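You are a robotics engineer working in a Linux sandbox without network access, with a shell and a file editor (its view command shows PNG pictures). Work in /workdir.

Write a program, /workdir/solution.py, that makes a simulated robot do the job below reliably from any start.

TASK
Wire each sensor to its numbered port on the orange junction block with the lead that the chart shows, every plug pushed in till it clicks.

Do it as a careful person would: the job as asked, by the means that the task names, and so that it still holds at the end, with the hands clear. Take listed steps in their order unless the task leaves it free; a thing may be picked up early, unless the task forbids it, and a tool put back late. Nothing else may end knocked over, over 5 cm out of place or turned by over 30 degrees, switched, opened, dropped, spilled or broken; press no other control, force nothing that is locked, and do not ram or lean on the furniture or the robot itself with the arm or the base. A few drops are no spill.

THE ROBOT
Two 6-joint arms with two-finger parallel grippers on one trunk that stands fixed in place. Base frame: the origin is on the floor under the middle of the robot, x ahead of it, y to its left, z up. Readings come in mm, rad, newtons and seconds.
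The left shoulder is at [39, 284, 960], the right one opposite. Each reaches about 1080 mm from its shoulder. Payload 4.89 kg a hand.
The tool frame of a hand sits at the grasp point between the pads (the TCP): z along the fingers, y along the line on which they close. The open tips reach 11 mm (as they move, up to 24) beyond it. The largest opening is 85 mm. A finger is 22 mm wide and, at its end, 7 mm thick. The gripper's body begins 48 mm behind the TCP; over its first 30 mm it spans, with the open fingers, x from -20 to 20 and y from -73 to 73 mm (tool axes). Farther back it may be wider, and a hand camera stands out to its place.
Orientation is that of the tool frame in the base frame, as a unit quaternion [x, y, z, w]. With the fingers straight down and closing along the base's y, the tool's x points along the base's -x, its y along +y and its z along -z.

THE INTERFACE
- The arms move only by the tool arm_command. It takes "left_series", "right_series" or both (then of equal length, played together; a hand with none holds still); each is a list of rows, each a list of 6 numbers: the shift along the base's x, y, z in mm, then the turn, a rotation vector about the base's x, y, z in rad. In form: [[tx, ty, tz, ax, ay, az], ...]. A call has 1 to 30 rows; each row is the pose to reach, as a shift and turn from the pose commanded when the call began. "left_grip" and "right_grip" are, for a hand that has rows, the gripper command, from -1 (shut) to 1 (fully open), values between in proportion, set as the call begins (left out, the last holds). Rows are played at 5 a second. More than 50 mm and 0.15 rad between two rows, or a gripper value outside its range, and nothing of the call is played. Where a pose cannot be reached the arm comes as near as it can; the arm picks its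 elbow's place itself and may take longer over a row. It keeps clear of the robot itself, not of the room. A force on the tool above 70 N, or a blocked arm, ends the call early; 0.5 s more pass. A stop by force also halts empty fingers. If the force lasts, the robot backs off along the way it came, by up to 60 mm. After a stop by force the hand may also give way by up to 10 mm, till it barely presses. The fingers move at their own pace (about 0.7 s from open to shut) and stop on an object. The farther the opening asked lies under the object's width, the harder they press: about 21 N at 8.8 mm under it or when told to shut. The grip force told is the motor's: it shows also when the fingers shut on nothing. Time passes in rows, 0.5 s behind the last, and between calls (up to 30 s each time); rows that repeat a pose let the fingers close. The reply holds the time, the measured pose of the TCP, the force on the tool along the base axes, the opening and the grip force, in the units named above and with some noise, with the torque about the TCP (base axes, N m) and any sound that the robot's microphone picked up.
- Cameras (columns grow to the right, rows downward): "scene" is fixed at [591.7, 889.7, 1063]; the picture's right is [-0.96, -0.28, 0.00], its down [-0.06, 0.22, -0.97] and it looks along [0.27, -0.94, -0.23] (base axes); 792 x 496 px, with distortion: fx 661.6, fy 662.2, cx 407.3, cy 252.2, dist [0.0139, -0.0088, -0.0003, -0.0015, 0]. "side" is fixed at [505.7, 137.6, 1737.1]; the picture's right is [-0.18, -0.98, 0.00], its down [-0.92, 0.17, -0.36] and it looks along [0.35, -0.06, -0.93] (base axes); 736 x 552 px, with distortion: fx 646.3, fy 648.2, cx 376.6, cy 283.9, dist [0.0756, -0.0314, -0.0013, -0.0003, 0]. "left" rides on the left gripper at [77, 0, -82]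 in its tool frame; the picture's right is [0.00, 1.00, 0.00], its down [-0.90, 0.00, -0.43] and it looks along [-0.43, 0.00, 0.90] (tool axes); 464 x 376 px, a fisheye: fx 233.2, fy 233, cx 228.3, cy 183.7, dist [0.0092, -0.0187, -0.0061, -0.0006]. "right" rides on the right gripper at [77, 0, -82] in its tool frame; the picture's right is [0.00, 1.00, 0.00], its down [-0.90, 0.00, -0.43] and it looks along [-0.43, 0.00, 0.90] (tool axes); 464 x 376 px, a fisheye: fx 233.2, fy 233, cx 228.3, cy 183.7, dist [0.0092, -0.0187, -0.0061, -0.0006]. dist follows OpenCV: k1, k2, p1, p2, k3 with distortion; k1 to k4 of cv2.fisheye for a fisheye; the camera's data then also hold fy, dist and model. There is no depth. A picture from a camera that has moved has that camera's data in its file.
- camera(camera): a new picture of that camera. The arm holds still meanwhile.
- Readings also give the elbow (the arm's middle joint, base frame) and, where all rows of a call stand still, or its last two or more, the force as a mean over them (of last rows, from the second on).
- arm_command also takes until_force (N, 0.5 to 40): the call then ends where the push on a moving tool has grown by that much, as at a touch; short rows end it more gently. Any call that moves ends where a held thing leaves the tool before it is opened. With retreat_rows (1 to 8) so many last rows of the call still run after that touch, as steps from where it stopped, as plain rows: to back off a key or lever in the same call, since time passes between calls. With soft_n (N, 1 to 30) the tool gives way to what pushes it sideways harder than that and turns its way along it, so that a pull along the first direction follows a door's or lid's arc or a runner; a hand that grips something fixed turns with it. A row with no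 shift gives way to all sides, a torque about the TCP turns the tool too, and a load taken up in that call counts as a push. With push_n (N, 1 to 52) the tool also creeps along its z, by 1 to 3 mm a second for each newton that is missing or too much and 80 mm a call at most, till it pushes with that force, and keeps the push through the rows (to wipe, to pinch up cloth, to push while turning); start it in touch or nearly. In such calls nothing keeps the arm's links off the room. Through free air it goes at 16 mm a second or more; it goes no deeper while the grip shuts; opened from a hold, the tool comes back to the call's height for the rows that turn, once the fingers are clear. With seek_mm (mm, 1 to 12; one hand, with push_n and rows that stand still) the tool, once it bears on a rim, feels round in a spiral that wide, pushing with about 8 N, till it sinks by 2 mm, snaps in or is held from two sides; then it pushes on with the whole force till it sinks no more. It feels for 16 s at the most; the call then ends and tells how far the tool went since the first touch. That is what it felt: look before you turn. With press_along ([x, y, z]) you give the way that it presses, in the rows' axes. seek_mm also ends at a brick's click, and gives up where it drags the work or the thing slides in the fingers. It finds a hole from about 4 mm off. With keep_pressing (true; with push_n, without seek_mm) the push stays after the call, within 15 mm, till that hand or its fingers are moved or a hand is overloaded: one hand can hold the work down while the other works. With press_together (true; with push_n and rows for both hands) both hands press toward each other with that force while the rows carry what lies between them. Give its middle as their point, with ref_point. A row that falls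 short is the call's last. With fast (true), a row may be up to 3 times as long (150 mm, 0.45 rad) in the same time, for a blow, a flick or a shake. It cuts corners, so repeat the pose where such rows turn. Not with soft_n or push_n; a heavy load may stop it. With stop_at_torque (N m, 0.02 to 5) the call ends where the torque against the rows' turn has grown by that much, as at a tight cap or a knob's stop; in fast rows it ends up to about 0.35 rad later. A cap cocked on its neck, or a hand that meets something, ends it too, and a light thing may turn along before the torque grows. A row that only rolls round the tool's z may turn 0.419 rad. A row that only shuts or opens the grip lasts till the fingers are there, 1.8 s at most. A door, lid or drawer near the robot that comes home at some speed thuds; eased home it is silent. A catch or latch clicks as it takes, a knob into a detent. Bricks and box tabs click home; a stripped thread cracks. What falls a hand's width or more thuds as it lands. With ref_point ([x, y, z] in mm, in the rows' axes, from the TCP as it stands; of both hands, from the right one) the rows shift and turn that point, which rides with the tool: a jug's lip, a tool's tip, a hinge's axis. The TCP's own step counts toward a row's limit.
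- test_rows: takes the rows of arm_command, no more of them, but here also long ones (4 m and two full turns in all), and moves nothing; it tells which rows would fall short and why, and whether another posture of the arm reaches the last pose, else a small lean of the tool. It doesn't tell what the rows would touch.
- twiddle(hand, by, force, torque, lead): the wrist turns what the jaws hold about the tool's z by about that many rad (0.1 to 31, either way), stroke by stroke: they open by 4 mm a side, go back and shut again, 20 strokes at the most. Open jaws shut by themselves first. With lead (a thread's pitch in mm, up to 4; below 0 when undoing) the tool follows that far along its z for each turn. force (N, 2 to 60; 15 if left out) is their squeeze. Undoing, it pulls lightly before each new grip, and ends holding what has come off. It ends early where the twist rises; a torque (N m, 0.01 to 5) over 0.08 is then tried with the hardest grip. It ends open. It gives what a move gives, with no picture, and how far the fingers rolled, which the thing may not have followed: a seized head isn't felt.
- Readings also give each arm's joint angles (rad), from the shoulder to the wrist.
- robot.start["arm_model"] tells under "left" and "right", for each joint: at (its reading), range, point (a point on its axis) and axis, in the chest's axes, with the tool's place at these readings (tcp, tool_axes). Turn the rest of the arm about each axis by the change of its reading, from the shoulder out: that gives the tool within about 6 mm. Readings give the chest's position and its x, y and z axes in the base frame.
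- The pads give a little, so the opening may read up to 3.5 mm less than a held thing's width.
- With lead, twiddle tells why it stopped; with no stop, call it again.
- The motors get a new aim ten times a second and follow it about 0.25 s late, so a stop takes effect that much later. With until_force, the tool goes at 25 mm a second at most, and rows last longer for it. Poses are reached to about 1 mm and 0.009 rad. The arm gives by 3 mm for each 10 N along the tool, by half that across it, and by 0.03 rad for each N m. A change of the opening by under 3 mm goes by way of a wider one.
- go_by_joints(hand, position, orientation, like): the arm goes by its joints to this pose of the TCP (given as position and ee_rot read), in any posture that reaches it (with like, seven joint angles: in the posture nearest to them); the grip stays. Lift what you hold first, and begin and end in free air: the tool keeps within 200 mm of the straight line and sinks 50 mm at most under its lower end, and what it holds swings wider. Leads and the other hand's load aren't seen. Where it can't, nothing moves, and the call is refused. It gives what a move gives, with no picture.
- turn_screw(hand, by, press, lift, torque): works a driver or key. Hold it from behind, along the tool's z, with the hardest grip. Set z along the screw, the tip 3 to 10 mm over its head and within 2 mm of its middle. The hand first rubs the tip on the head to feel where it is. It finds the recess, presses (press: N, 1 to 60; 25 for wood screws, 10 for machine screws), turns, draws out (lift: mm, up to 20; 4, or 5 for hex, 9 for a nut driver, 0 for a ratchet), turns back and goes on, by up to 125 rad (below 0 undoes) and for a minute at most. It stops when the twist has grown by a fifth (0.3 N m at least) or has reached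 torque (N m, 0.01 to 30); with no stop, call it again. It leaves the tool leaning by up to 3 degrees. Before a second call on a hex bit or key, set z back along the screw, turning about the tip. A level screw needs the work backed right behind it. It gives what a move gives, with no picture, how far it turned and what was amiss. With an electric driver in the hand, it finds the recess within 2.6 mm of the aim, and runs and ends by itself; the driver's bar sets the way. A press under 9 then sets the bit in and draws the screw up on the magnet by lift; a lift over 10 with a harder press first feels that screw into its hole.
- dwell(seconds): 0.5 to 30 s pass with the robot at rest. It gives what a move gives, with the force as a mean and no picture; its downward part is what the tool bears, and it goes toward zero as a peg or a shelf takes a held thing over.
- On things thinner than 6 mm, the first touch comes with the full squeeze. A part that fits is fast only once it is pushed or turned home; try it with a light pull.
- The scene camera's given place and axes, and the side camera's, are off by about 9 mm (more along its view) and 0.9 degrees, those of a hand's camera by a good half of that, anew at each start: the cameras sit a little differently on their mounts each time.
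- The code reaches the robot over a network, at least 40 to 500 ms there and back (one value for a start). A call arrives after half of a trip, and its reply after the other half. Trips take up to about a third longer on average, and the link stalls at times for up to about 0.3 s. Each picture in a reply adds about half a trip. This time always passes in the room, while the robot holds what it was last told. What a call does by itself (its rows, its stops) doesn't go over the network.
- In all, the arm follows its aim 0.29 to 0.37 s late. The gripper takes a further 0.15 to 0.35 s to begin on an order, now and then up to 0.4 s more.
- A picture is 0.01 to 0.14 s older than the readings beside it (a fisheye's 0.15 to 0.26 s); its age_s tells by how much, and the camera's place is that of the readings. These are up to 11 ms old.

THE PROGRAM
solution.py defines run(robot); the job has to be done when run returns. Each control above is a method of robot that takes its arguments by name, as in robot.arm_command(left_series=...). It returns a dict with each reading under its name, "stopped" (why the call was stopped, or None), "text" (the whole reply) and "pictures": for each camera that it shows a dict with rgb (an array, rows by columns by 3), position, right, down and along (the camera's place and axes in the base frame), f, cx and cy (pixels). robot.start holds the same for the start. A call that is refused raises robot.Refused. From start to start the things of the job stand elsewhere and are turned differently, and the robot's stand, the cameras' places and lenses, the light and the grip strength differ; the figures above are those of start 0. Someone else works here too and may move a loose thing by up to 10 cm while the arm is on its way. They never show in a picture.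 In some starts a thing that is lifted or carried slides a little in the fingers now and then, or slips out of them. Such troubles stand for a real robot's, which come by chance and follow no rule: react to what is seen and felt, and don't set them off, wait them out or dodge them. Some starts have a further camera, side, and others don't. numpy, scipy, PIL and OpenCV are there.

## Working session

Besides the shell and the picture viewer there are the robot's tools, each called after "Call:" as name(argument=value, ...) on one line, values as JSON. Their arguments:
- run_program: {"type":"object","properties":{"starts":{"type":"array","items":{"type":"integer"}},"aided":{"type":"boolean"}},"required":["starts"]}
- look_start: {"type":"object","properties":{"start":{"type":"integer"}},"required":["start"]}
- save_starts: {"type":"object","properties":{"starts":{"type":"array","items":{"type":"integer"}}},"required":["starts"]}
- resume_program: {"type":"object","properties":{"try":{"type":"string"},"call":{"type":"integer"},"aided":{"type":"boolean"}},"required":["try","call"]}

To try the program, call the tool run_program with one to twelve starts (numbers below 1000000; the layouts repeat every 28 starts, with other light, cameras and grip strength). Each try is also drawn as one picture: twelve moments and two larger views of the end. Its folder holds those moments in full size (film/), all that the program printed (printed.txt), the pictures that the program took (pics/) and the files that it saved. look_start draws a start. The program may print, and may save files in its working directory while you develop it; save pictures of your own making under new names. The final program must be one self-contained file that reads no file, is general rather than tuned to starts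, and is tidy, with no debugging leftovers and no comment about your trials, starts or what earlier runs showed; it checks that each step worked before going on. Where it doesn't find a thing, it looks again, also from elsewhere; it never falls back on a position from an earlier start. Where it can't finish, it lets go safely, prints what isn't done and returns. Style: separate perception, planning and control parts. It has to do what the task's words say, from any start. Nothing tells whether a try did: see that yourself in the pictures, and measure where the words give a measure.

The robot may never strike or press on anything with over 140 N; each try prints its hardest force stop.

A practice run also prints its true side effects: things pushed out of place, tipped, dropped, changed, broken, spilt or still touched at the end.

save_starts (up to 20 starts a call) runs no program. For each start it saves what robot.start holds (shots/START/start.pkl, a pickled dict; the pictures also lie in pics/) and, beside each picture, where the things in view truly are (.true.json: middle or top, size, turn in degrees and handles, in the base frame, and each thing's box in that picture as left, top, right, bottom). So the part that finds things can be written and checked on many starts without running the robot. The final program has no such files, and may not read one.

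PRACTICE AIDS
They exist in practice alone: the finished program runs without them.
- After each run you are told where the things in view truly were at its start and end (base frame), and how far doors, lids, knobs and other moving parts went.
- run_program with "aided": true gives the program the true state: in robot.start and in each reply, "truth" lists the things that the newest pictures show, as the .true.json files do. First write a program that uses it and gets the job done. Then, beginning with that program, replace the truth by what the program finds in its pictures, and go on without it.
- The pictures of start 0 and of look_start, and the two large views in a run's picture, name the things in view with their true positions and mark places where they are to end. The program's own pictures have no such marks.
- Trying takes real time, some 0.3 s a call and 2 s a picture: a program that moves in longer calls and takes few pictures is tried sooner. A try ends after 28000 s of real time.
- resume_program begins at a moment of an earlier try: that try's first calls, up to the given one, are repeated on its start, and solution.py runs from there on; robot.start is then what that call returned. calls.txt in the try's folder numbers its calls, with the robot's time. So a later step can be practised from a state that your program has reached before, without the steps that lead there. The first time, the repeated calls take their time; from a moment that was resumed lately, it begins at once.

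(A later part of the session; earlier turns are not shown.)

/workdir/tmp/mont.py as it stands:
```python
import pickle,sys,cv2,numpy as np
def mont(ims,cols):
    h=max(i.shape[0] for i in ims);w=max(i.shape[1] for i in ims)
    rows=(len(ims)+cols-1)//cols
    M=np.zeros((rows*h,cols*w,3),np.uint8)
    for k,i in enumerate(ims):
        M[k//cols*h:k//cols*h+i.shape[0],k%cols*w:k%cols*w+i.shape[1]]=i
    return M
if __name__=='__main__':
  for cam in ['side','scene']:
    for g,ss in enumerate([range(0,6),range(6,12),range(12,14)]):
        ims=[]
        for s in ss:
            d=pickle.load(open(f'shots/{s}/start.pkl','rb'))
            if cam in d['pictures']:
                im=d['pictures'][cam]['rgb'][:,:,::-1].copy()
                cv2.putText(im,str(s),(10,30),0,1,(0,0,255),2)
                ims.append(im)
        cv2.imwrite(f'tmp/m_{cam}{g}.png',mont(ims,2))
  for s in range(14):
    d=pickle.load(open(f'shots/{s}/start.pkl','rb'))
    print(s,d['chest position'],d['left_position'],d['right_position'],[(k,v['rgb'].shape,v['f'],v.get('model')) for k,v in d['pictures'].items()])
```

View /workdir/tmp/a.png

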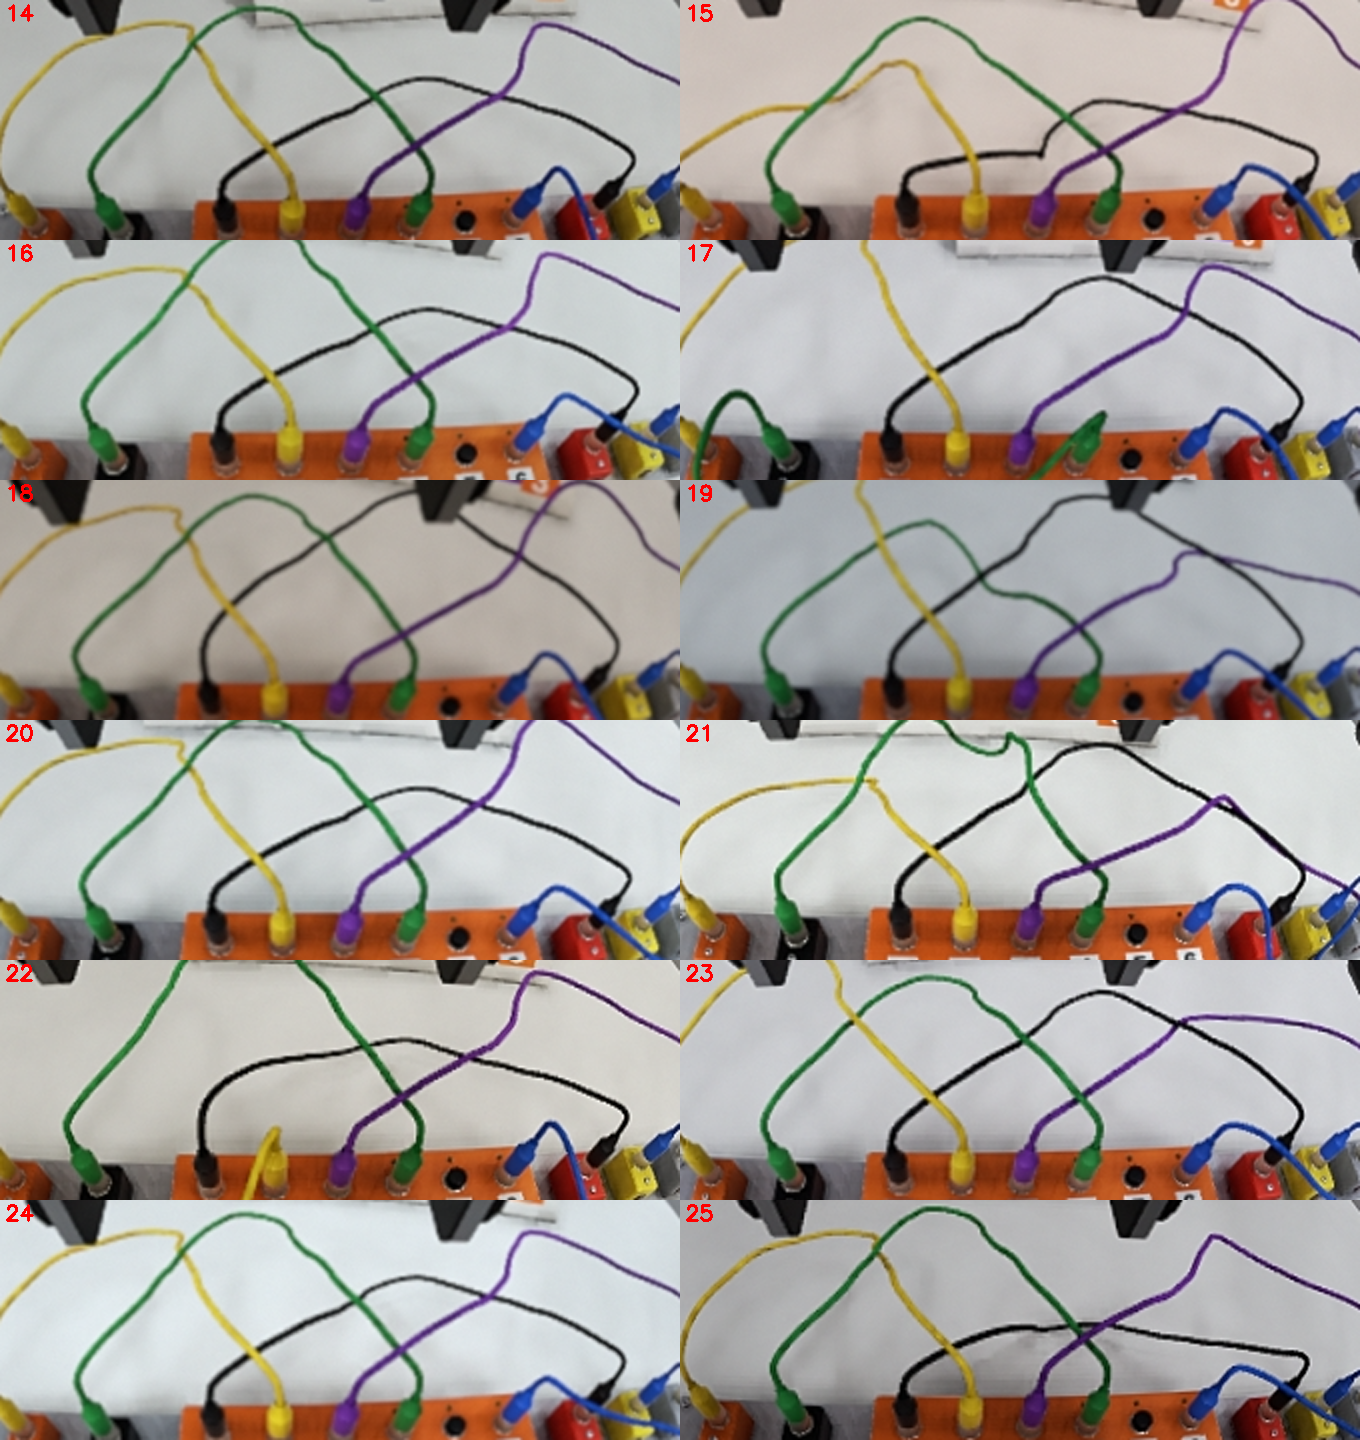

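Call:
run_program(starts=[26,27,43,45,46,49,50,51,53,68,69,77])

```text
start 26: the program ran to its end; ended at 2180 s after 741 calls; force stops 0; side effects: none; picture: runs/026_start26/film.png
truly, at the start (base frame, mm): yellow lead middle [927.0, 297.0, 755.0]; yellow plug middle [911.0, 154.0, 747.0], turned 176.0 degrees; yellow plug middle [945.0, 156.0, 747.0], turned -171.0 degrees; green lead middle [925.0, -374.0, 743.0]; green plug middle [843.0, -254.0, 747.0], turned -157.0 degrees; green plug middle [884.0, -235.0, 747.0], turned -157.0 degrees; black lead middle [901.0, 336.0, 744.0]; black plug middle [825.0, 211.0, 747.0], turned 154.0 degrees; black plug middle [861.0, 200.0, 747.0], turned 156.0 degrees; blue lead middle [892.0, -97.0, 743.0]; blue plug middle [892.0, 38.0, 747.0], turned -175.0 degrees; blue plug middle [936.0, 43.0, 747.0], turned -175.0 degrees; purple lead middle [958.0, -241.0, 743.0]; purple plug middle [918.0, -102.0, 747.0], turned -175.0 degrees; purple plug middle [963.0, -96.0, 747.0], turned -175.0 degrees
truly, at the end (base frame, mm): yellow lead middle [831.0, 186.0, 820.0]; yellow plug middle [750.0, 270.0, 797.0], turned 180.0 degrees; yellow plug middle [750.0, 90.0, 797.0], turned -128.0 degrees; green lead middle [817.0, 112.0, 818.0]; green plug middle [750.0, 10.0, 797.0], turned 143.0 degrees; green plug middle [749.0, 205.0, 797.0], turned -45.0 degrees; black lead middle [816.0, -8.0, 815.0]; black plug middle [750.0, 130.0, 797.0], turned 135.0 degrees; black plug middle [750.0, -145.0, 797.0], turned -180.0 degrees; blue lead middle [819.0, -171.0, 813.0]; blue plug middle [750.0, -210.0, 797.0], turned 1.0 degrees; blue plug middle [750.0, -70.0, 797.0], turned -45.0 degrees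; purple lead middle [817.0, -122.0, 825.0]; purple plug middle [751.0, -275.0, 797.0], turned -1.0 degrees; purple plug middle [751.0, 50.0, 797.0], turned -38.0 degrees; wiring chart middle [1111.0, 93.0, 873.0], turned -95.0 degrees
Trying again: the green plug sits badly in the fingers.
Trying again: the fingers met something beside the green plug.
Trying again: the fingers met something beside the green plug.
Every sensor is wired.

start 27: the program ran to its end; ended at 2432 s after 748 calls; force stops 0; side effects: none; picture: runs/026_start27/film.png
truly, at the start (base frame, mm): yellow lead middle [902.0, 148.0, 743.0]; yellow plug middle [925.0, 2.0, 747.0], turned -149.0 degrees; yellow plug middle [962.0, 27.0, 747.0], turned -148.0 degrees; green lead middle [860.0, -386.0, 744.0]; green plug middle [823.0, -247.0, 747.0], turned -175.0 degrees; green plug middle [867.0, -240.0, 748.0], turned -86.0 degrees; black lead middle [844.0, 299.0, 743.0]; black plug middle [813.0, 157.0, 747.0], turned 175.0 degrees; black plug middle [857.0, 155.0, 747.0], turned 175.0 degrees; blue lead middle [866.0, -210.0, 743.0]; blue plug middle [822.0, -72.0, 747.0], turned -173.0 degrees; blue plug middle [866.0, -65.0, 747.0], turned -173.0 degrees; purple lead middle [978.0, -288.0, 743.0]; purple plug middle [911.0, -159.0, 747.0], turned -163.0 degrees; purple plug middle [953.0, -145.0, 747.0], turned -163.0 degrees
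truly, at the end (base frame, mm): yellow lead middle [837.0, 127.0, 850.0]; yellow plug middle [750.0, 220.0, 797.0], turned -180.0 degrees; yellow plug middle [750.0, 40.0, 797.0], turned -162.0 degrees; green lead middle [834.0, 59.0, 850.0]; green plug middle [750.0, -40.0, 797.0], turned 46.0 degrees; green plug middle [750.0, 155.0, 797.0], turned -1.0 degrees; black lead middle [817.0, -60.0, 825.0]; black plug middle [750.0, 80.0, 797.0], turned 91.0 degrees; black plug middle [750.0, -195.0, 797.0], turned 180.0 degrees; blue lead middle [689.0, -237.0, 825.0]; blue plug middle [750.0, -260.0, 797.0], turned 0.0 degrees; blue plug middle [750.0, -120.0, 797.0], turned -45.0 degrees; purple lead middle [807.0, -169.0, 862.0]; purple plug middle [750.0, -325.0, 797.0], turned 7.0 degrees; purple plug middle [750.0, 0.0, 797.0], turned -45.0 degrees; wiring chart middle [1149.0, 64.0, 873.0], turned -82.0 degrees
Trying again: the lead has slipped out of the left hand.
Trying again: the fingers met something beside the green plug.
Trying again: the fingers met something beside the green plug.
Every sensor is wired.

start 43: the program ran to its end; ended at 2061 s after 671 calls; force stops 0; side effects: none; picture: runs/026_start43/film.png
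truly, at the start (base frame, mm): yellow lead middle [903.0, 380.0, 744.0]; yellow plug middle [915.0, 239.0, 747.0], turned -165.0 degrees; yellow plug middle [959.0, 242.0, 747.0], turned -168.0 degrees; green lead middle [892.0, -277.0, 743.0]; green plug middle [823.0, -149.0, 747.0], turned -164.0 degrees; green plug middle [867.0, -135.0, 747.0], turned 116.0 degrees; black lead middle [842.0, 389.0, 744.0]; black plug middle [819.0, 239.0, 747.0], turned 176.0 degrees; black plug middle [849.0, 256.0, 747.0], turned 173.0 degrees; blue lead middle [856.0, -56.0, 744.0]; blue plug middle [842.0, 63.0, 747.0], turned 174.0 degrees; blue plug middle [887.0, 59.0, 747.0], turned 174.0 degrees; purple lead middle [932.0, -288.0, 745.0]; purple plug middle [923.0, -142.0, 747.0], turned -176.0 degrees; purple plug middle [976.0, -149.0, 747.0], turned 169.0 degrees
truly, at the end (base frame, mm): yellow lead middle [833.0, 240.0, 840.0]; yellow plug middle [750.0, 320.0, 797.0], turned -180.0 degrees; yellow plug middle [750.0, 140.0, 797.0], turned -127.0 degrees; green lead middle [833.0, 160.0, 846.0]; green plug middle [750.0, 60.0, 797.0], turned 46.0 degrees; green plug middle [750.0, 255.0, 797.0], turned 1.0 degrees; black lead middle [823.0, 41.0, 854.0]; black plug middle [749.0, 180.0, 797.0], turned 134.0 degrees; black plug middle [750.0, -95.0, 797.0], turned 173.0 degrees; blue lead middle [786.0, -95.0, 862.0]; blue plug middle [750.0, -160.0, 797.0], turned -135.0 degrees; blue plug middle [750.0, -20.0, 797.0], turned -3.0 degrees; purple lead middle [795.0, -76.0, 862.0]; purple plug middle [750.0, -225.0, 797.0], turned 179.0 degrees; purple plug middle [749.0, 99.0, 797.0], turned -135.0 degrees; wiring chart middle [1130.0, -30.0, 873.0], turned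 -98.0 degrees
Trying again: the blue plug cannot be put in as it is held.
Every sensor is wired.

start 45: the program ran to its end; ended at 1921 s after 630 calls; force stops 0; side effects: none; picture: runs/026_start45/film.png
truly, at the start (base frame, mm): yellow lead middle [981.0, 133.0, 743.0]; yellow plug middle [965.0, -11.0, 747.0], turned -179.0 degrees; yellow plug middle [1010.0, -9.0, 747.0], turned -179.0 degrees; green lead middle [937.0, -372.0, 743.0]; green plug middle [891.0, -234.0, 747.0], turned 143.0 degrees; green plug middle [935.0, -227.0, 747.0], turned -172.0 degrees; black lead middle [924.0, 345.0, 743.0]; black plug middle [872.0, 210.0, 747.0], turned 166.0 degrees; black plug middle [916.0, 201.0, 747.0], turned 166.0 degrees; blue lead middle [879.0, -110.0, 743.0]; blue plug middle [879.0, 33.0, 747.0], turned 142.0 degrees; blue plug middle [915.0, 7.0, 747.0], turned 142.0 degrees; purple lead middle [1004.0, -285.0, 743.0]; purple plug middle [952.0, -149.0, 747.0], turned -170.0 degrees; purple plug middle [996.0, -140.0, 747.0], turned -170.0 degrees
truly, at the end (base frame, mm): yellow lead middle [884.0, 139.0, 840.0]; yellow plug middle [800.0, 220.0, 797.0], turned -179.0 degrees; yellow plug middle [800.0, 40.0, 797.0], turned -132.0 degrees; green lead middle [882.0, 58.0, 845.0]; green plug middle [800.0, -41.0, 797.0], turned 47.0 degrees; green plug middle [800.0, 155.0, 797.0], turned 0.0 degrees; black lead middle [864.0, -62.0, 820.0]; black plug middle [800.0, 80.0, 797.0], turned 90.0 degrees; black plug middle [799.0, -195.0, 797.0], turned 165.0 degrees; blue lead middle [725.0, -220.0, 826.0]; blue plug middle [800.0, -260.0, 797.0], turned 2.0 degrees; blue plug middle [800.0, -121.0, 797.0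], turned -92.0 degrees; purple lead middle [859.0, -169.0, 855.0]; purple plug middle [800.0, -325.0, 797.0], turned 0.0 degrees; purple plug middle [800.0, -1.0, 797.0], turned -45.0 degrees; wiring chart middle [1165.0, -163.0, 873.0], turned -86.0 degrees
Every sensor is wired.

start 46: the program ran to its end; ended at 2067 s after 694 calls; force stops 0; side effects: none; picture: runs/026_start46/film.png
truly, at the start (base frame, mm): yellow lead middle [1054.0, 256.0, 743.0]; yellow plug middle [976.0, 134.0, 747.0], turned 150.0 degrees; yellow plug middle [1017.0, 116.0, 747.0], turned 155.0 degrees; green lead middle [922.0, -381.0, 743.0]; green plug middle [891.0, -245.0, 747.0], turned -178.0 degrees; green plug middle [922.0, -233.0, 747.0], turned 177.0 degrees; black lead middle [972.0, 168.0, 745.0]; black plug middle [963.0, 26.0, 747.0], turned 177.0 degrees; black plug middle [1008.0, 25.0, 747.0], turned 176.0 degrees; blue lead middle [893.0, -104.0, 743.0]; blue plug middle [876.0, 42.0, 747.0], turned 166.0 degrees; blue plug middle [920.0, 33.0, 747.0], turned 167.0 degrees; purple lead middle [917.0, -364.0, 745.0]; purple plug middle [988.0, -225.0, 747.0], turned 158.0 degrees; purple plug middle [1029.0, -287.0, 747.0], turned 147.0 degrees
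truly, at the end (base frame, mm): yellow lead middle [882.0, 140.0, 825.0]; yellow plug middle [800.0, 220.0, 797.0], turned -179.0 degrees; yellow plug middle [800.0, 40.0, 797.0], turned -134.0 degrees; green lead middle [873.0, 54.0, 835.0]; green plug middle [800.0, -40.0, 797.0], turned 91.0 degrees; green plug middle [800.0, 155.0, 797.0], turned 0.0 degrees; black lead middle [869.0, -50.0, 841.0]; black plug middle [800.0, 80.0, 797.0], turned 179.0 degrees; black plug middle [799.0, -195.0, 797.0], turned 158.0 degrees; blue lead middle [721.0, -210.0, 812.0]; blue plug middle [799.0, -260.0, 797.0], turned 2.0 degrees; blue plug middle [800.0, -120.0, 797.0], turned -45.0 degrees; purple lead middle [846.0, -175.0, 870.0]; purple plug middle [800.0, -325.0, 797.0], turned 179.0 degrees; purple plug middle [800.0, 0.0, 797.0], turned -91.0 degrees; wiring chart middle [1190.0, -141.0, 873.0], turned -102.0 degrees
Trying again: the fingers stopped 1.6 mm apart at the green lead.
Every sensor is wired.

start 49: the program ran to its end; ended at 1933 s after 662 calls; force stops 0; side effects: none; picture: runs/026_start49/film.png
truly, at the start (base frame, mm): yellow lead middle [956.0, 151.0, 743.0]; yellow plug middle [910.0, 13.0, 747.0], turned 169.0 degrees; yellow plug middle [955.0, 6.0, 747.0], turned 169.0 degrees; green lead middle [855.0, -435.0, 744.0]; green plug middle [821.0, -290.0, 747.0], turned -176.0 degrees; green plug middle [864.0, -295.0, 747.0], turned 115.0 degrees; black lead middle [834.0, 282.0, 743.0]; black plug middle [809.0, 139.0, 747.0], turned 177.0 degrees; black plug middle [854.0, 139.0, 747.0], turned 177.0 degrees; blue lead middle [836.0, -187.0, 743.0]; blue plug middle [833.0, -71.0, 747.0], turned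 -166.0 degrees; blue plug middle [876.0, -59.0, 747.0], turned -165.0 degrees; purple lead middle [912.0, -447.0, 744.0]; purple plug middle [929.0, -305.0, 747.0], turned 165.0 degrees; purple plug middle [958.0, -309.0, 747.0], turned 168.0 degrees
truly, at the end (base frame, mm): yellow lead middle [821.0, 87.0, 808.0]; yellow plug middle [750.0, 170.0, 797.0], turned 180.0 degrees; yellow plug middle [750.0, -10.0, 797.0], turned -128.0 degrees; green lead middle [829.0, 2.0, 822.0]; green plug middle [750.0, -90.0, 797.0], turned -136.0 degrees; green plug middle [750.0, 105.0, 797.0], turned 0.0 degrees; black lead middle [805.0, -111.0, 808.0]; black plug middle [750.0, 30.0, 797.0], turned 91.0 degrees; black plug middle [750.0, -245.0, 797.0], turned 173.0 degrees; blue lead middle [682.0, -279.0, 832.0]; blue plug middle [750.0, -310.0, 797.0], turned 0.0 degrees; blue plug middle [750.0, -170.0, 797.0], turned -45.0 degrees; purple lead middle [789.0, -213.0, 841.0]; purple plug middle [750.0, -50.0, 797.0], turned -134.0 degrees; purple plug middle [750.0, -375.0, 797.0], turned 180.0 degrees; wiring chart middle [1101.0, -26.0, 873.0], turned -92.0 degrees
Every sensor is wired.

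start 50: the program ran to its end; ended at 2227 s after 713 calls; force stops 0; side effects: none; picture: runs/026_start50/film.png
truly, at the start (base frame, mm): yellow lead middle [917.0, 39.0, 750.0]; yellow plug middle [957.0, -99.0, 747.0], turned -154.0 degrees; yellow plug middle [997.0, -78.0, 747.0], turned -151.0 degrees; green lead middle [895.0, -482.0, 743.0]; green plug middle [876.0, -339.0, 747.0], turned 177.0 degrees; green plug middle [921.0, -340.0, 747.0], turned 177.0 degrees; black lead middle [1031.0, 142.0, 743.0]; black plug middle [961.0, 15.0, 747.0], turned 157.0 degrees; black plug middle [1003.0, 0.0, 747.0], turned 158.0 degrees; blue lead middle [878.0, -131.0, 743.0]; blue plug middle [867.0, 15.0, 747.0], turned 170.0 degrees; blue plug middle [911.0, 8.0, 747.0], turned 167.0 degrees; purple lead middle [970.0, -412.0, 743.0]; purple plug middle [944.0, -269.0, 747.0], turned 179.0 degrees; purple plug middle [989.0, -268.0, 747.0], turned 179.0 degrees
truly, at the end (base frame, mm): yellow lead middle [722.0, 95.0, 813.0]; yellow plug middle [800.0, 170.0, 797.0], turned 180.0 degrees; yellow plug middle [800.0, -10.0, 797.0], turned -135.0 degrees; green lead middle [882.0, 7.0, 858.0]; green plug middle [800.0, -90.0, 797.0], turned 45.0 degrees; green plug middle [800.0, 105.0, 797.0], turned 0.0 degrees; black lead middle [868.0, -102.0, 814.0]; black plug middle [800.0, 29.0, 797.0], turned -180.0 degrees; black plug middle [800.0, -245.0, 797.0], turned 151.0 degrees; blue lead middle [725.0, -258.0, 802.0]; blue plug middle [799.0, -310.0, 797.0], turned 1.0 degrees; blue plug middle [800.0, -170.0, 797.0], turned -45.0 degrees; purple lead middle [857.0, -219.0, 859.0]; purple plug middle [800.0, -375.0, 797.0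], turned -1.0 degrees; purple plug middle [800.0, -50.0, 797.0], turned -45.0 degrees; wiring chart middle [1164.0, -137.0, 873.0], turned -94.0 degrees
Every sensor is wired.

start 51: the program ran to its end; ended at 1959 s after 667 calls; force stops 0; side effects: none; picture: runs/026_start51/film.png
truly, at the start (base frame, mm): yellow lead middle [952.0, 310.0, 745.0]; yellow plug middle [948.0, 164.0, 747.0], turned -11.0 degrees; yellow plug middle [995.0, 182.0, 748.0], turned -63.0 degrees; green lead middle [904.0, -323.0, 743.0]; green plug middle [829.0, -199.0, 747.0], turned -157.0 degrees; green plug middle [870.0, -182.0, 747.0], turned -163.0 degrees; black lead middle [829.0, 340.0, 743.0]; black plug middle [815.0, 196.0, 747.0], turned 179.0 degrees; black plug middle [853.0, 198.0, 747.0], turned -175.0 degrees; blue lead middle [885.0, -43.0, 743.0]; blue plug middle [843.0, 85.0, 747.0], turned -156.0 degrees; blue plug middle [883.0, 104.0, 747.0], turned -157.0 degrees; purple lead middle [862.0, -188.0, 748.0]; purple plug middle [925.0, -60.0, 747.0], turned 143.0 degrees; purple plug middle [963.0, -85.0, 747.0], turned 142.0 degrees
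truly, at the end (base frame, mm): yellow lead middle [825.0, 204.0, 853.0]; yellow plug middle [749.0, 270.0, 797.0], turned -1.0 degrees; yellow plug middle [750.0, 90.0, 797.0], turned -90.0 degrees; green lead middle [831.0, 109.0, 840.0]; green plug middle [750.0, 10.0, 796.0], turned 60.0 degrees; green plug middle [750.0, 205.0, 797.0], turned -1.0 degrees; black lead middle [823.0, -10.0, 846.0]; black plug middle [750.0, 130.0, 797.0], turned 135.0 degrees; black plug middle [750.0, -145.0, 797.0], turned 173.0 degrees; blue lead middle [678.0, -182.0, 820.0]; blue plug middle [750.0, -210.0, 797.0], turned 0.0 degrees; blue plug middle [750.0, -70.0, 797.0], turned -45.0 degrees; purple lead middle [812.0, -123.0, 846.0]; purple plug middle [750.0, -275.0, 797.0], turned 7.0 degrees; purple plug middle [750.0, 50.0, 797.0], turned -45.0 degrees
Every sensor is wired.

start 53: the program ran to its end; ended at 2522 s after 790 calls; force stops 0; side effects: none; picture: runs/026_start53/film.png
truly, at the start (base frame, mm): yellow lead middle [1020.0, 263.0, 743.0]; yellow plug middle [994.0, 126.0, 747.0], turned -179.0 degrees; yellow plug middle [1038.0, 115.0, 747.0], turned 178.0 degrees; green lead middle [877.0, -313.0, 744.0]; green plug middle [874.0, -167.0, 747.0], turned 168.0 degrees; green plug middle [909.0, -173.0, 748.0], turned -96.0 degrees; black lead middle [973.0, 398.0, 743.0]; black plug middle [907.0, 270.0, 747.0], turned 155.0 degrees; black plug middle [922.0, 266.0, 747.0], turned 153.0 degrees; blue lead middle [956.0, -100.0, 744.0]; blue plug middle [884.0, 25.0, 747.0], turned -162.0 degrees; blue plug middle [927.0, 42.0, 747.0], turned -161.0 degrees; purple lead middle [952.0, -223.0, 743.0]; purple plug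 middle [1018.0, -94.0, 747.0], turned 142.0 degrees; purple plug middle [1055.0, -121.0, 747.0], turned 143.0 degrees
truly, at the end (base frame, mm): yellow lead middle [882.0, 243.0, 837.0]; yellow plug middle [800.0, 320.0, 797.0], turned -179.0 degrees; yellow plug middle [800.0, 140.0, 797.0], turned -135.0 degrees; green lead middle [882.0, 158.0, 841.0]; green plug middle [800.0, 60.0, 797.0], turned 44.0 degrees; green plug middle [800.0, 254.0, 797.0], turned 0.0 degrees; black lead middle [868.0, 41.0, 838.0]; black plug middle [800.0, 180.0, 797.0], turned 88.0 degrees; black plug middle [800.0, -95.0, 797.0], turned -180.0 degrees; blue lead middle [743.0, -135.0, 823.0]; blue plug middle [800.0, -160.0, 797.0], turned -1.0 degrees; blue plug middle [800.0, -20.0, 797.0], turned -46.0 degrees; purple lead middle [862.0, -70.0, 842.0]; purple plug middle [801.0, -225.0, 797.0], turned 15.0 degrees; purple plug middle [800.0, 100.0, 797.0], turned -45.0 degrees
Every sensor is wired.

start 68: the program ran to its end; ended at 2148 s after 707 calls; force stops 0; side effects: none; picture: runs/026_start68/film.png
truly, at the start (base frame, mm): yellow lead middle [955.0, 91.0, 748.0]; yellow plug middle [977.0, -51.0, 747.0], turned -166.0 degrees; yellow plug middle [1020.0, -37.0, 747.0], turned -166.0 degrees; green lead middle [848.0, -456.0, 744.0]; green plug middle [885.0, -317.0, 747.0], turned 153.0 degrees; green plug middle [926.0, -336.0, 747.0], turned 151.0 degrees; black lead middle [985.0, 238.0, 743.0]; black plug middle [889.0, 129.0, 747.0], turned 144.0 degrees; black plug middle [927.0, 105.0, 747.0], turned 146.0 degrees; blue lead middle [890.0, -164.0, 743.0]; blue plug middle [885.0, -19.0, 747.0], turned 171.0 degrees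; blue plug middle [930.0, -25.0, 747.0], turned 171.0 degrees; purple lead middle [956.0, -381.0, 743.0]; purple plug middle [959.0, -236.0, 747.0], turned 168.0 degrees; purple plug middle [1003.0, -244.0, 747.0], turned 168.0 degrees
truly, at the end (base frame, mm): yellow lead middle [717.0, 99.0, 845.0]; yellow plug middle [800.0, 170.0, 797.0], turned -179.0 degrees; yellow plug middle [800.0, -10.0, 797.0], turned -180.0 degrees; green lead middle [883.0, 12.0, 853.0]; green plug middle [800.0, -90.0, 797.0], turned 48.0 degrees; green plug middle [800.0, 105.0, 797.0], turned 0.0 degrees; black lead middle [853.0, -110.0, 809.0]; black plug middle [800.0, 30.0, 797.0], turned 52.0 degrees; black plug middle [800.0, -245.0, 797.0], turned -180.0 degrees; blue lead middle [728.0, -281.0, 827.0]; blue plug middle [800.0, -310.0, 797.0], turned 2.0 degrees; blue plug middle [800.0, -170.0, 797.0], turned -90.0 degrees; purple lead middle [857.0, -218.0, 859.0]; purple plug middle [800.0, -375.0, 797.0], turned 7.0 degrees; purple plug middle [800.0, -50.0, 797.0], turned -47.0 degrees
Every sensor is wired.

start 69: the program ran to its end; ended at 2056 s after 676 calls; force stops 0; side effects: none; picture: runs/026_start69/film.png
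truly, at the start (base frame, mm): yellow lead middle [951.0, 165.0, 743.0]; yellow plug middle [925.0, 22.0, 747.0], turned 177.0 degrees; yellow plug middle [970.0, 21.0, 747.0], turned 177.0 degrees; green lead middle [927.0, -398.0, 743.0]; green plug middle [849.0, -276.0, 747.0], turned -163.0 degrees; green plug middle [891.0, -258.0, 747.0], turned -159.0 degrees; black lead middle [859.0, 311.0, 743.0]; black plug middle [818.0, 172.0, 747.0], turned 171.0 degrees; black plug middle [862.0, 166.0, 747.0], turned 171.0 degrees; blue lead middle [856.0, -156.0, 743.0]; blue plug middle [830.0, -38.0, 747.0], turned -152.0 degrees; blue plug middle [870.0, -16.0, 747.0], turned -152.0 degrees; purple lead middle [949.0, -233.0, 743.0]; purple plug middle [908.0, -94.0, 747.0], turned -174.0 degrees; purple plug middle [953.0, -88.0, 747.0], turned -174.0 degrees
truly, at the end (base frame, mm): yellow lead middle [835.0, 138.0, 848.0]; yellow plug middle [750.0, 220.0, 797.0], turned 180.0 degrees; yellow plug middle [750.0, 40.0, 797.0], turned -128.0 degrees; green lead middle [834.0, 59.0, 850.0]; green plug middle [750.0, -40.0, 796.0], turned 45.0 degrees; green plug middle [750.0, 155.0, 797.0], turned 0.0 degrees; black lead middle [817.0, -62.0, 826.0]; black plug middle [750.0, 80.0, 797.0], turned 90.0 degrees; black plug middle [750.0, -196.0, 797.0], turned 172.0 degrees; blue lead middle [684.0, -228.0, 818.0]; blue plug middle [750.0, -260.0, 797.0], turned 0.0 degrees; blue plug middle [750.0, -120.0, 797.0], turned -1.0 degrees; purple lead middle [808.0, -167.0, 857.0]; purple plug middle [749.0, -325.0, 797.0], turned 8.0 degrees; purple plug middle [750.0, -1.0, 797.0], turned -45.0 degrees
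Trying again: the lead has slipped out of the right hand.
Trying again: the lead has slipped out of the right hand.
Every sensor is wired.

start 77: the program ran to its end; ended at 4789 s after 1486 calls; force stops 0; side effects: none; picture: runs/026_start77/film.png
truly, at the start (base frame, mm): yellow lead middle [956.0, 152.0, 743.0]; yellow plug middle [910.0, 14.0, 747.0], turned 169.0 degrees; yellow plug middle [955.0, 7.0, 747.0], turned 169.0 degrees; green lead middle [855.0, -434.0, 744.0]; green plug middle [821.0, -289.0, 747.0], turned -176.0 degrees; green plug middle [864.0, -294.0, 747.0], turned 115.0 degrees; black lead middle [834.0, 283.0, 743.0]; black plug middle [809.0, 140.0, 747.0], turned 177.0 degrees; black plug middle [854.0, 139.0, 747.0], turned 177.0 degrees; blue lead middle [836.0, -186.0, 743.0]; blue plug middle [833.0, -70.0, 747.0], turned -166.0 degrees; blue plug middle [876.0, -58.0, 747.0], turned -165.0 degrees; purple lead middle [912.0, -446.0, 744.0]; purple plug middle [929.0, -305.0, 747.0], turned 165.0 degrees; purple plug middle [958.0, -309.0, 747.0], turned 168.0 degrees
truly, at the end (base frame, mm): yellow lead middle [826.0, 89.0, 800.0]; yellow plug middle [750.0, 170.0, 797.0], turned 179.0 degrees; yellow plug middle [750.0, -10.0, 797.0], turned -128.0 degrees; green lead middle [743.0, 25.0, 817.0]; green plug middle [751.0, -90.0, 797.0], turned 2.0 degrees; green plug middle [750.0, 105.0, 797.0], turned 2.0 degrees; black lead middle [816.0, -103.0, 811.0]; black plug middle [750.0, 30.0, 797.0], turned 136.0 degrees; black plug middle [750.0, -244.0, 798.0], turned 176.0 degrees; blue lead middle [695.0, -275.0, 802.0]; blue plug middle [750.0, -310.0, 797.0], turned 0.0 degrees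; blue plug middle [750.0, -170.0, 797.0], turned -44.0 degrees; purple lead middle [752.0, -187.0, 838.0]; purple plug middle [750.0, -50.0, 797.0], turned 17.0 degrees; purple plug middle [749.0, -375.0, 797.0], turned 67.0 degrees
Trying again: the right hand was held up.
Trying again: the purple plug cannot be put in as it is held.
Trying again: the purple plug cannot be put in as it is held.
Trying again: the purple plug cannot be put in as it is held.
Trying again: the purple plug cannot be put in as it is held.
Trying again: the purple plug cannot be put in as it is held.
Trying again: the purple plug cannot be put in as it is held.
Trying again: the purple plug cannot be put in as it is held.
Trying again: the purple plug cannot be put in as it is held.
Trying again: the purple plug cannot be put in as it is held.
Trying again: the purple plug cannot be put in as it is held.
Trying again: the purple plug cannot be put in as it is held.
Every sensor is wired.
```

```bash
cd /workdir; ls runs/026_start77/pics/*.png | wc -l; ls runs/026_start77/pics/*.png | sed 's/.*\///; s/.png//' | sort -n | tr '\n' ' ' | sed 's/_left/l/g; s/_right/r/g' | cut -c1-2500; cat dev/load.py; cat runs/026_start77/pics/002_left.json
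```

```text
388
000l 000r 000_scene 000_side 002l 003r 006l 007r 009l 010r 013l 014r 017l 018r 021l 022r 025l 026r 028l 030r 032l 033r 036l 037r 043r 045r 069r 070l 098l 099r 101l 102r 104l 106r 108l 109r 114r 117r 135r 136l 161l 162r 164l 165r 167l 168r 170l 171r 206l 207r 209l 210r 213l 214r 216l 217r 221l 224l 243l 244r 269l 270r 272l 273r 275l 276r 278l 279r 284r 286r 300r 301l 323l 324r 326l 327r 329l 330r 332l 333r 337l 339l 356l 357r 379l 380r 382l 383r 385l 386r 388l 389r 393l 396l 410l 411r 430l 431r 434l 435r 437l 438r 440l 441r 445r 447r 467r 468l 493l 494r 496l 497r 500l 501r 503l 504r 508r 510r 552l 553r 555l 556r 558l 559r 561l 562r 593l 594r 596l 597r 599l 600r 602l 603r 607l 609l 625l 626r 645l 646r 648l 649r 651l 652r 654l 655r 657l 658r 689l 690r 692l 693r 695l 696r 698l 699r 701l 702r 704l 705r 726l 727r 729l 730r 732l 733r 735l 736r 738l 739r 741l 742r 747l 749l 771l 772r 774l 775r 777l 778r 780l 781r 783l 784r 786l 787r 792l 794l 816l 817r 819l 820r 822l 823r 825l 826r 828l 829r 834l 836l 856l 857r 859l 860r 862l 863r 865l 866r 868l 869r 874l 876l 895l 896r 898l 899r 901l 902r 904l 905r 907l 908r 913l 915l 936l 937r 939l 940r 942l 943r 946l 947r 949l 950r 955l 957l 976l 977r 979l 980r 982l 983r 985l 986r 988l 989r 994l 996l 1018l 1019r 1021l 1022r 1024l 1025r 1027l 1028r 1030l 1031r 1036l 1038l 1060l 1061r 1063l 1064r 1066l 1067r 1069l 1070r 1072l 1073r 1078l 1080l 1099l 1100r 1102l 1103r 1106l 1107r 1109l 1110r 1112l 1113r 1118l 1120l 1141l 1142r 1144l 1145r 1147l 1148r 1150l 1151r 1153l 1154r 1159l 1161l 1179l 1180r 1182l 1183r 1185l 1186r 1188l 1189r 1191l 1192r 1197l 1199l 1218l 1219r 1221l 1222r 1224l 1225r 1227l 1228r 1230l 1231r 1237l 1239l 1260l 1261r 1263l 1264r 1266l 1267r 1269l 1270r 1275l 1277l 1298l 1299r 1301l 1302r 1304l 1305r 1307l 1308r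 1313l 1315l 1333l 1334r 1336l 1337r 1339l 1340r 1342l 1343r 1348l 1350l 1371l 1372r 1400l 1401r 1403l 1404r 1406l 1407r 1409l 1410r 1412l 1413r 1419l 1421l 1448l 1449r 1451l 1452r 1454l 1455r 1457l 1458r 1463r 1465r 1484r 1485l 1506l 1507r 1509l 1510r 1512l 1513r 1515l 1516r 1520l 1522l 1539l 1540r 
import glob,pickle,sys,json,time
sys.path.insert(0,'/workdir/tmp'); sys.path.insert(0,'/workdir/dev')
def DEBUG(*a): print(*[np.round(x,2) if isinstance(x,(float,np.ndarray,np.floating)) else x for x in a])
for _f in sorted(glob.glob(__import__('os').environ.get('SRC','/workdir/src')+'/*.py')): exec(compile(open(_f).read(),_f,'exec'))
from mont import mont
np.set_printoptions(precision=2,suppress=True,linewidth=200)
def hands_of(r): return [(Pose(np.array(r[s+'_position']),Rotation.from_quat(r[s+'_ee_rot']).as_matrix()),r[s+'_finger_gap']) for s in SIDES]
def load(run,mounts=None):
    D=pickle.load(open(run+'/data.pkl','rb')); mounts=mounts or {s:np.zeros(6) for s in SIDES}
    V={}
    for d in D: V.setdefault(d['tag'],[]).append(View(d['pic'],mounts[d['side']],hands_of(d['readings'])))
    return V,mounts,D
RUNS=sorted(glob.glob('/workdir/runs/00[56]_start*'),key=lambda r:int(r.split('start')[-1]))
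def u8(a): return np.clip(a*200,0,255).astype(np.uint8)[...,::-1].copy() if a.ndim==3 else cv2.cvtColor(np.clip(a*255,0,255).astype(np.uint8),cv2.COLOR_GRAY2BGR)

import os
def rdir(run):
    return run if os.path.isdir(run) else sorted(glob.glob(f'/workdir/runs/{run}*'))[0]
def pic_path(run,n):
    run=rdir(run)
    vs=sorted(int(os.path.basename(f)[1:-4]) for f in glob.glob(run+'/v*.pkl'))
    ps=sorted((f for f in glob.glob(run+'/pics/*.png') if not os.path.basename(f).startswith('000') and ('left' in os.path.basename(f) or 'right' in os.path.basename(f))),key=lambda f:int(os.path.basename(f).split('_')[0]))
    return ps[len(ps)-len(vs)+vs.index(n)]
def raw(run,n):
    d=pickle.load(open(f'{rdir(run)}/v{n:03d}.pkl','rb')); d['pic']['rgb']=cv2.imread(pic_path(run,n))[...,::-1]; return d
def view_of(run,n,mounts):
    d=raw(run,n); v=View(d['pic'],mounts[d['side']],[(p,round(g)) for p,g in hands_of(d['readings'])]); v.d=d; return v
def bench_of(run,n):
    run=rdir(run)
    n=max(k for k in (int(os.path.basename(f)[1:-4]) for f in glob.glob(run+'/s[0-9]*.pkl')) if k<=n)
    S=pickle.load(open(f'{run}/s{n:03d}.pkl','rb')); b,ports,sens,caps=S['panel']
    B=Bench(Panel(Pose(*b),ports,[],sens,caps),Chart(Box(Pose(*S['board']),CHART_HALF_SIZE),[Wire(*w) for w in S['wires']]),[Plug(*p) for p in S['seated']],[Plug(*p) for p in S['loose']])
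    return B,[view_of(run,k,S['mounts']) for k in S['pics']],S
def true_plugs(T):
    out = []
    for t in T or []:
        if 'plug' in t['name']:
            col = t['name'].split()[0]; c = np.array(t['centre']); a = None
            for L in T:
                if L['name'] == col + ' lead':
                    cs = np.array(L['corners']); d = np.abs(np.linalg.norm(cs - c, axis=1) - 27.5)
                    if d.min() < 1.5: a = unit(c - cs[np.argmin(d)])
            out.append((col, c, a, t))
    return out
def cached(run,n):
    run=rdir(run); S=pickle.load(open(f'{run}/s{n:03d}.pkl','rb')); C=pickle.load(open(f'{run}/c{n:03d}.pkl','rb')); b,ports,sens,caps=S['panel']
    B=Bench(Panel(Pose(*b),ports,[],sens,caps),Chart(Box(Pose(*S['board']),CHART_HALF_SIZE),[Wire(*w) for w in S['wires']]),[Plug(*p) for p in S['seated']],[Plug(*p) for p in S['loose']])
    for p,c in zip(B.plugs,C['cables']): p.cable=c
    return B,S,C['truth']
def all_cached(*prefixes):
    return [(os.path.basename(os.path.dirname(f)),int(os.path.basename(f)[1:-4])) for a in prefixes for f in sorted(glob.glob(f'/workdir/runs/{a}*/c[0-9]*.pkl'),key=lambda f:(os.path.dirname(f),int(os.path.basename(f)[1:-4])))]
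{"position": [619.6, 151.0, 1131.2], "right": [0.0007, 1.0, -0.0016], "down": [0.8547, 0.0003, 0.5192], "along": [0.5192, -0.0016, -0.8547], "f": 233.2, "cx": 228.3, "cy": 183.7, "fy": 233.0, "dist": [0.0092, -0.0187, -0.0061, -0.0006], "model": "fisheye", "age_s": 0.182}
```

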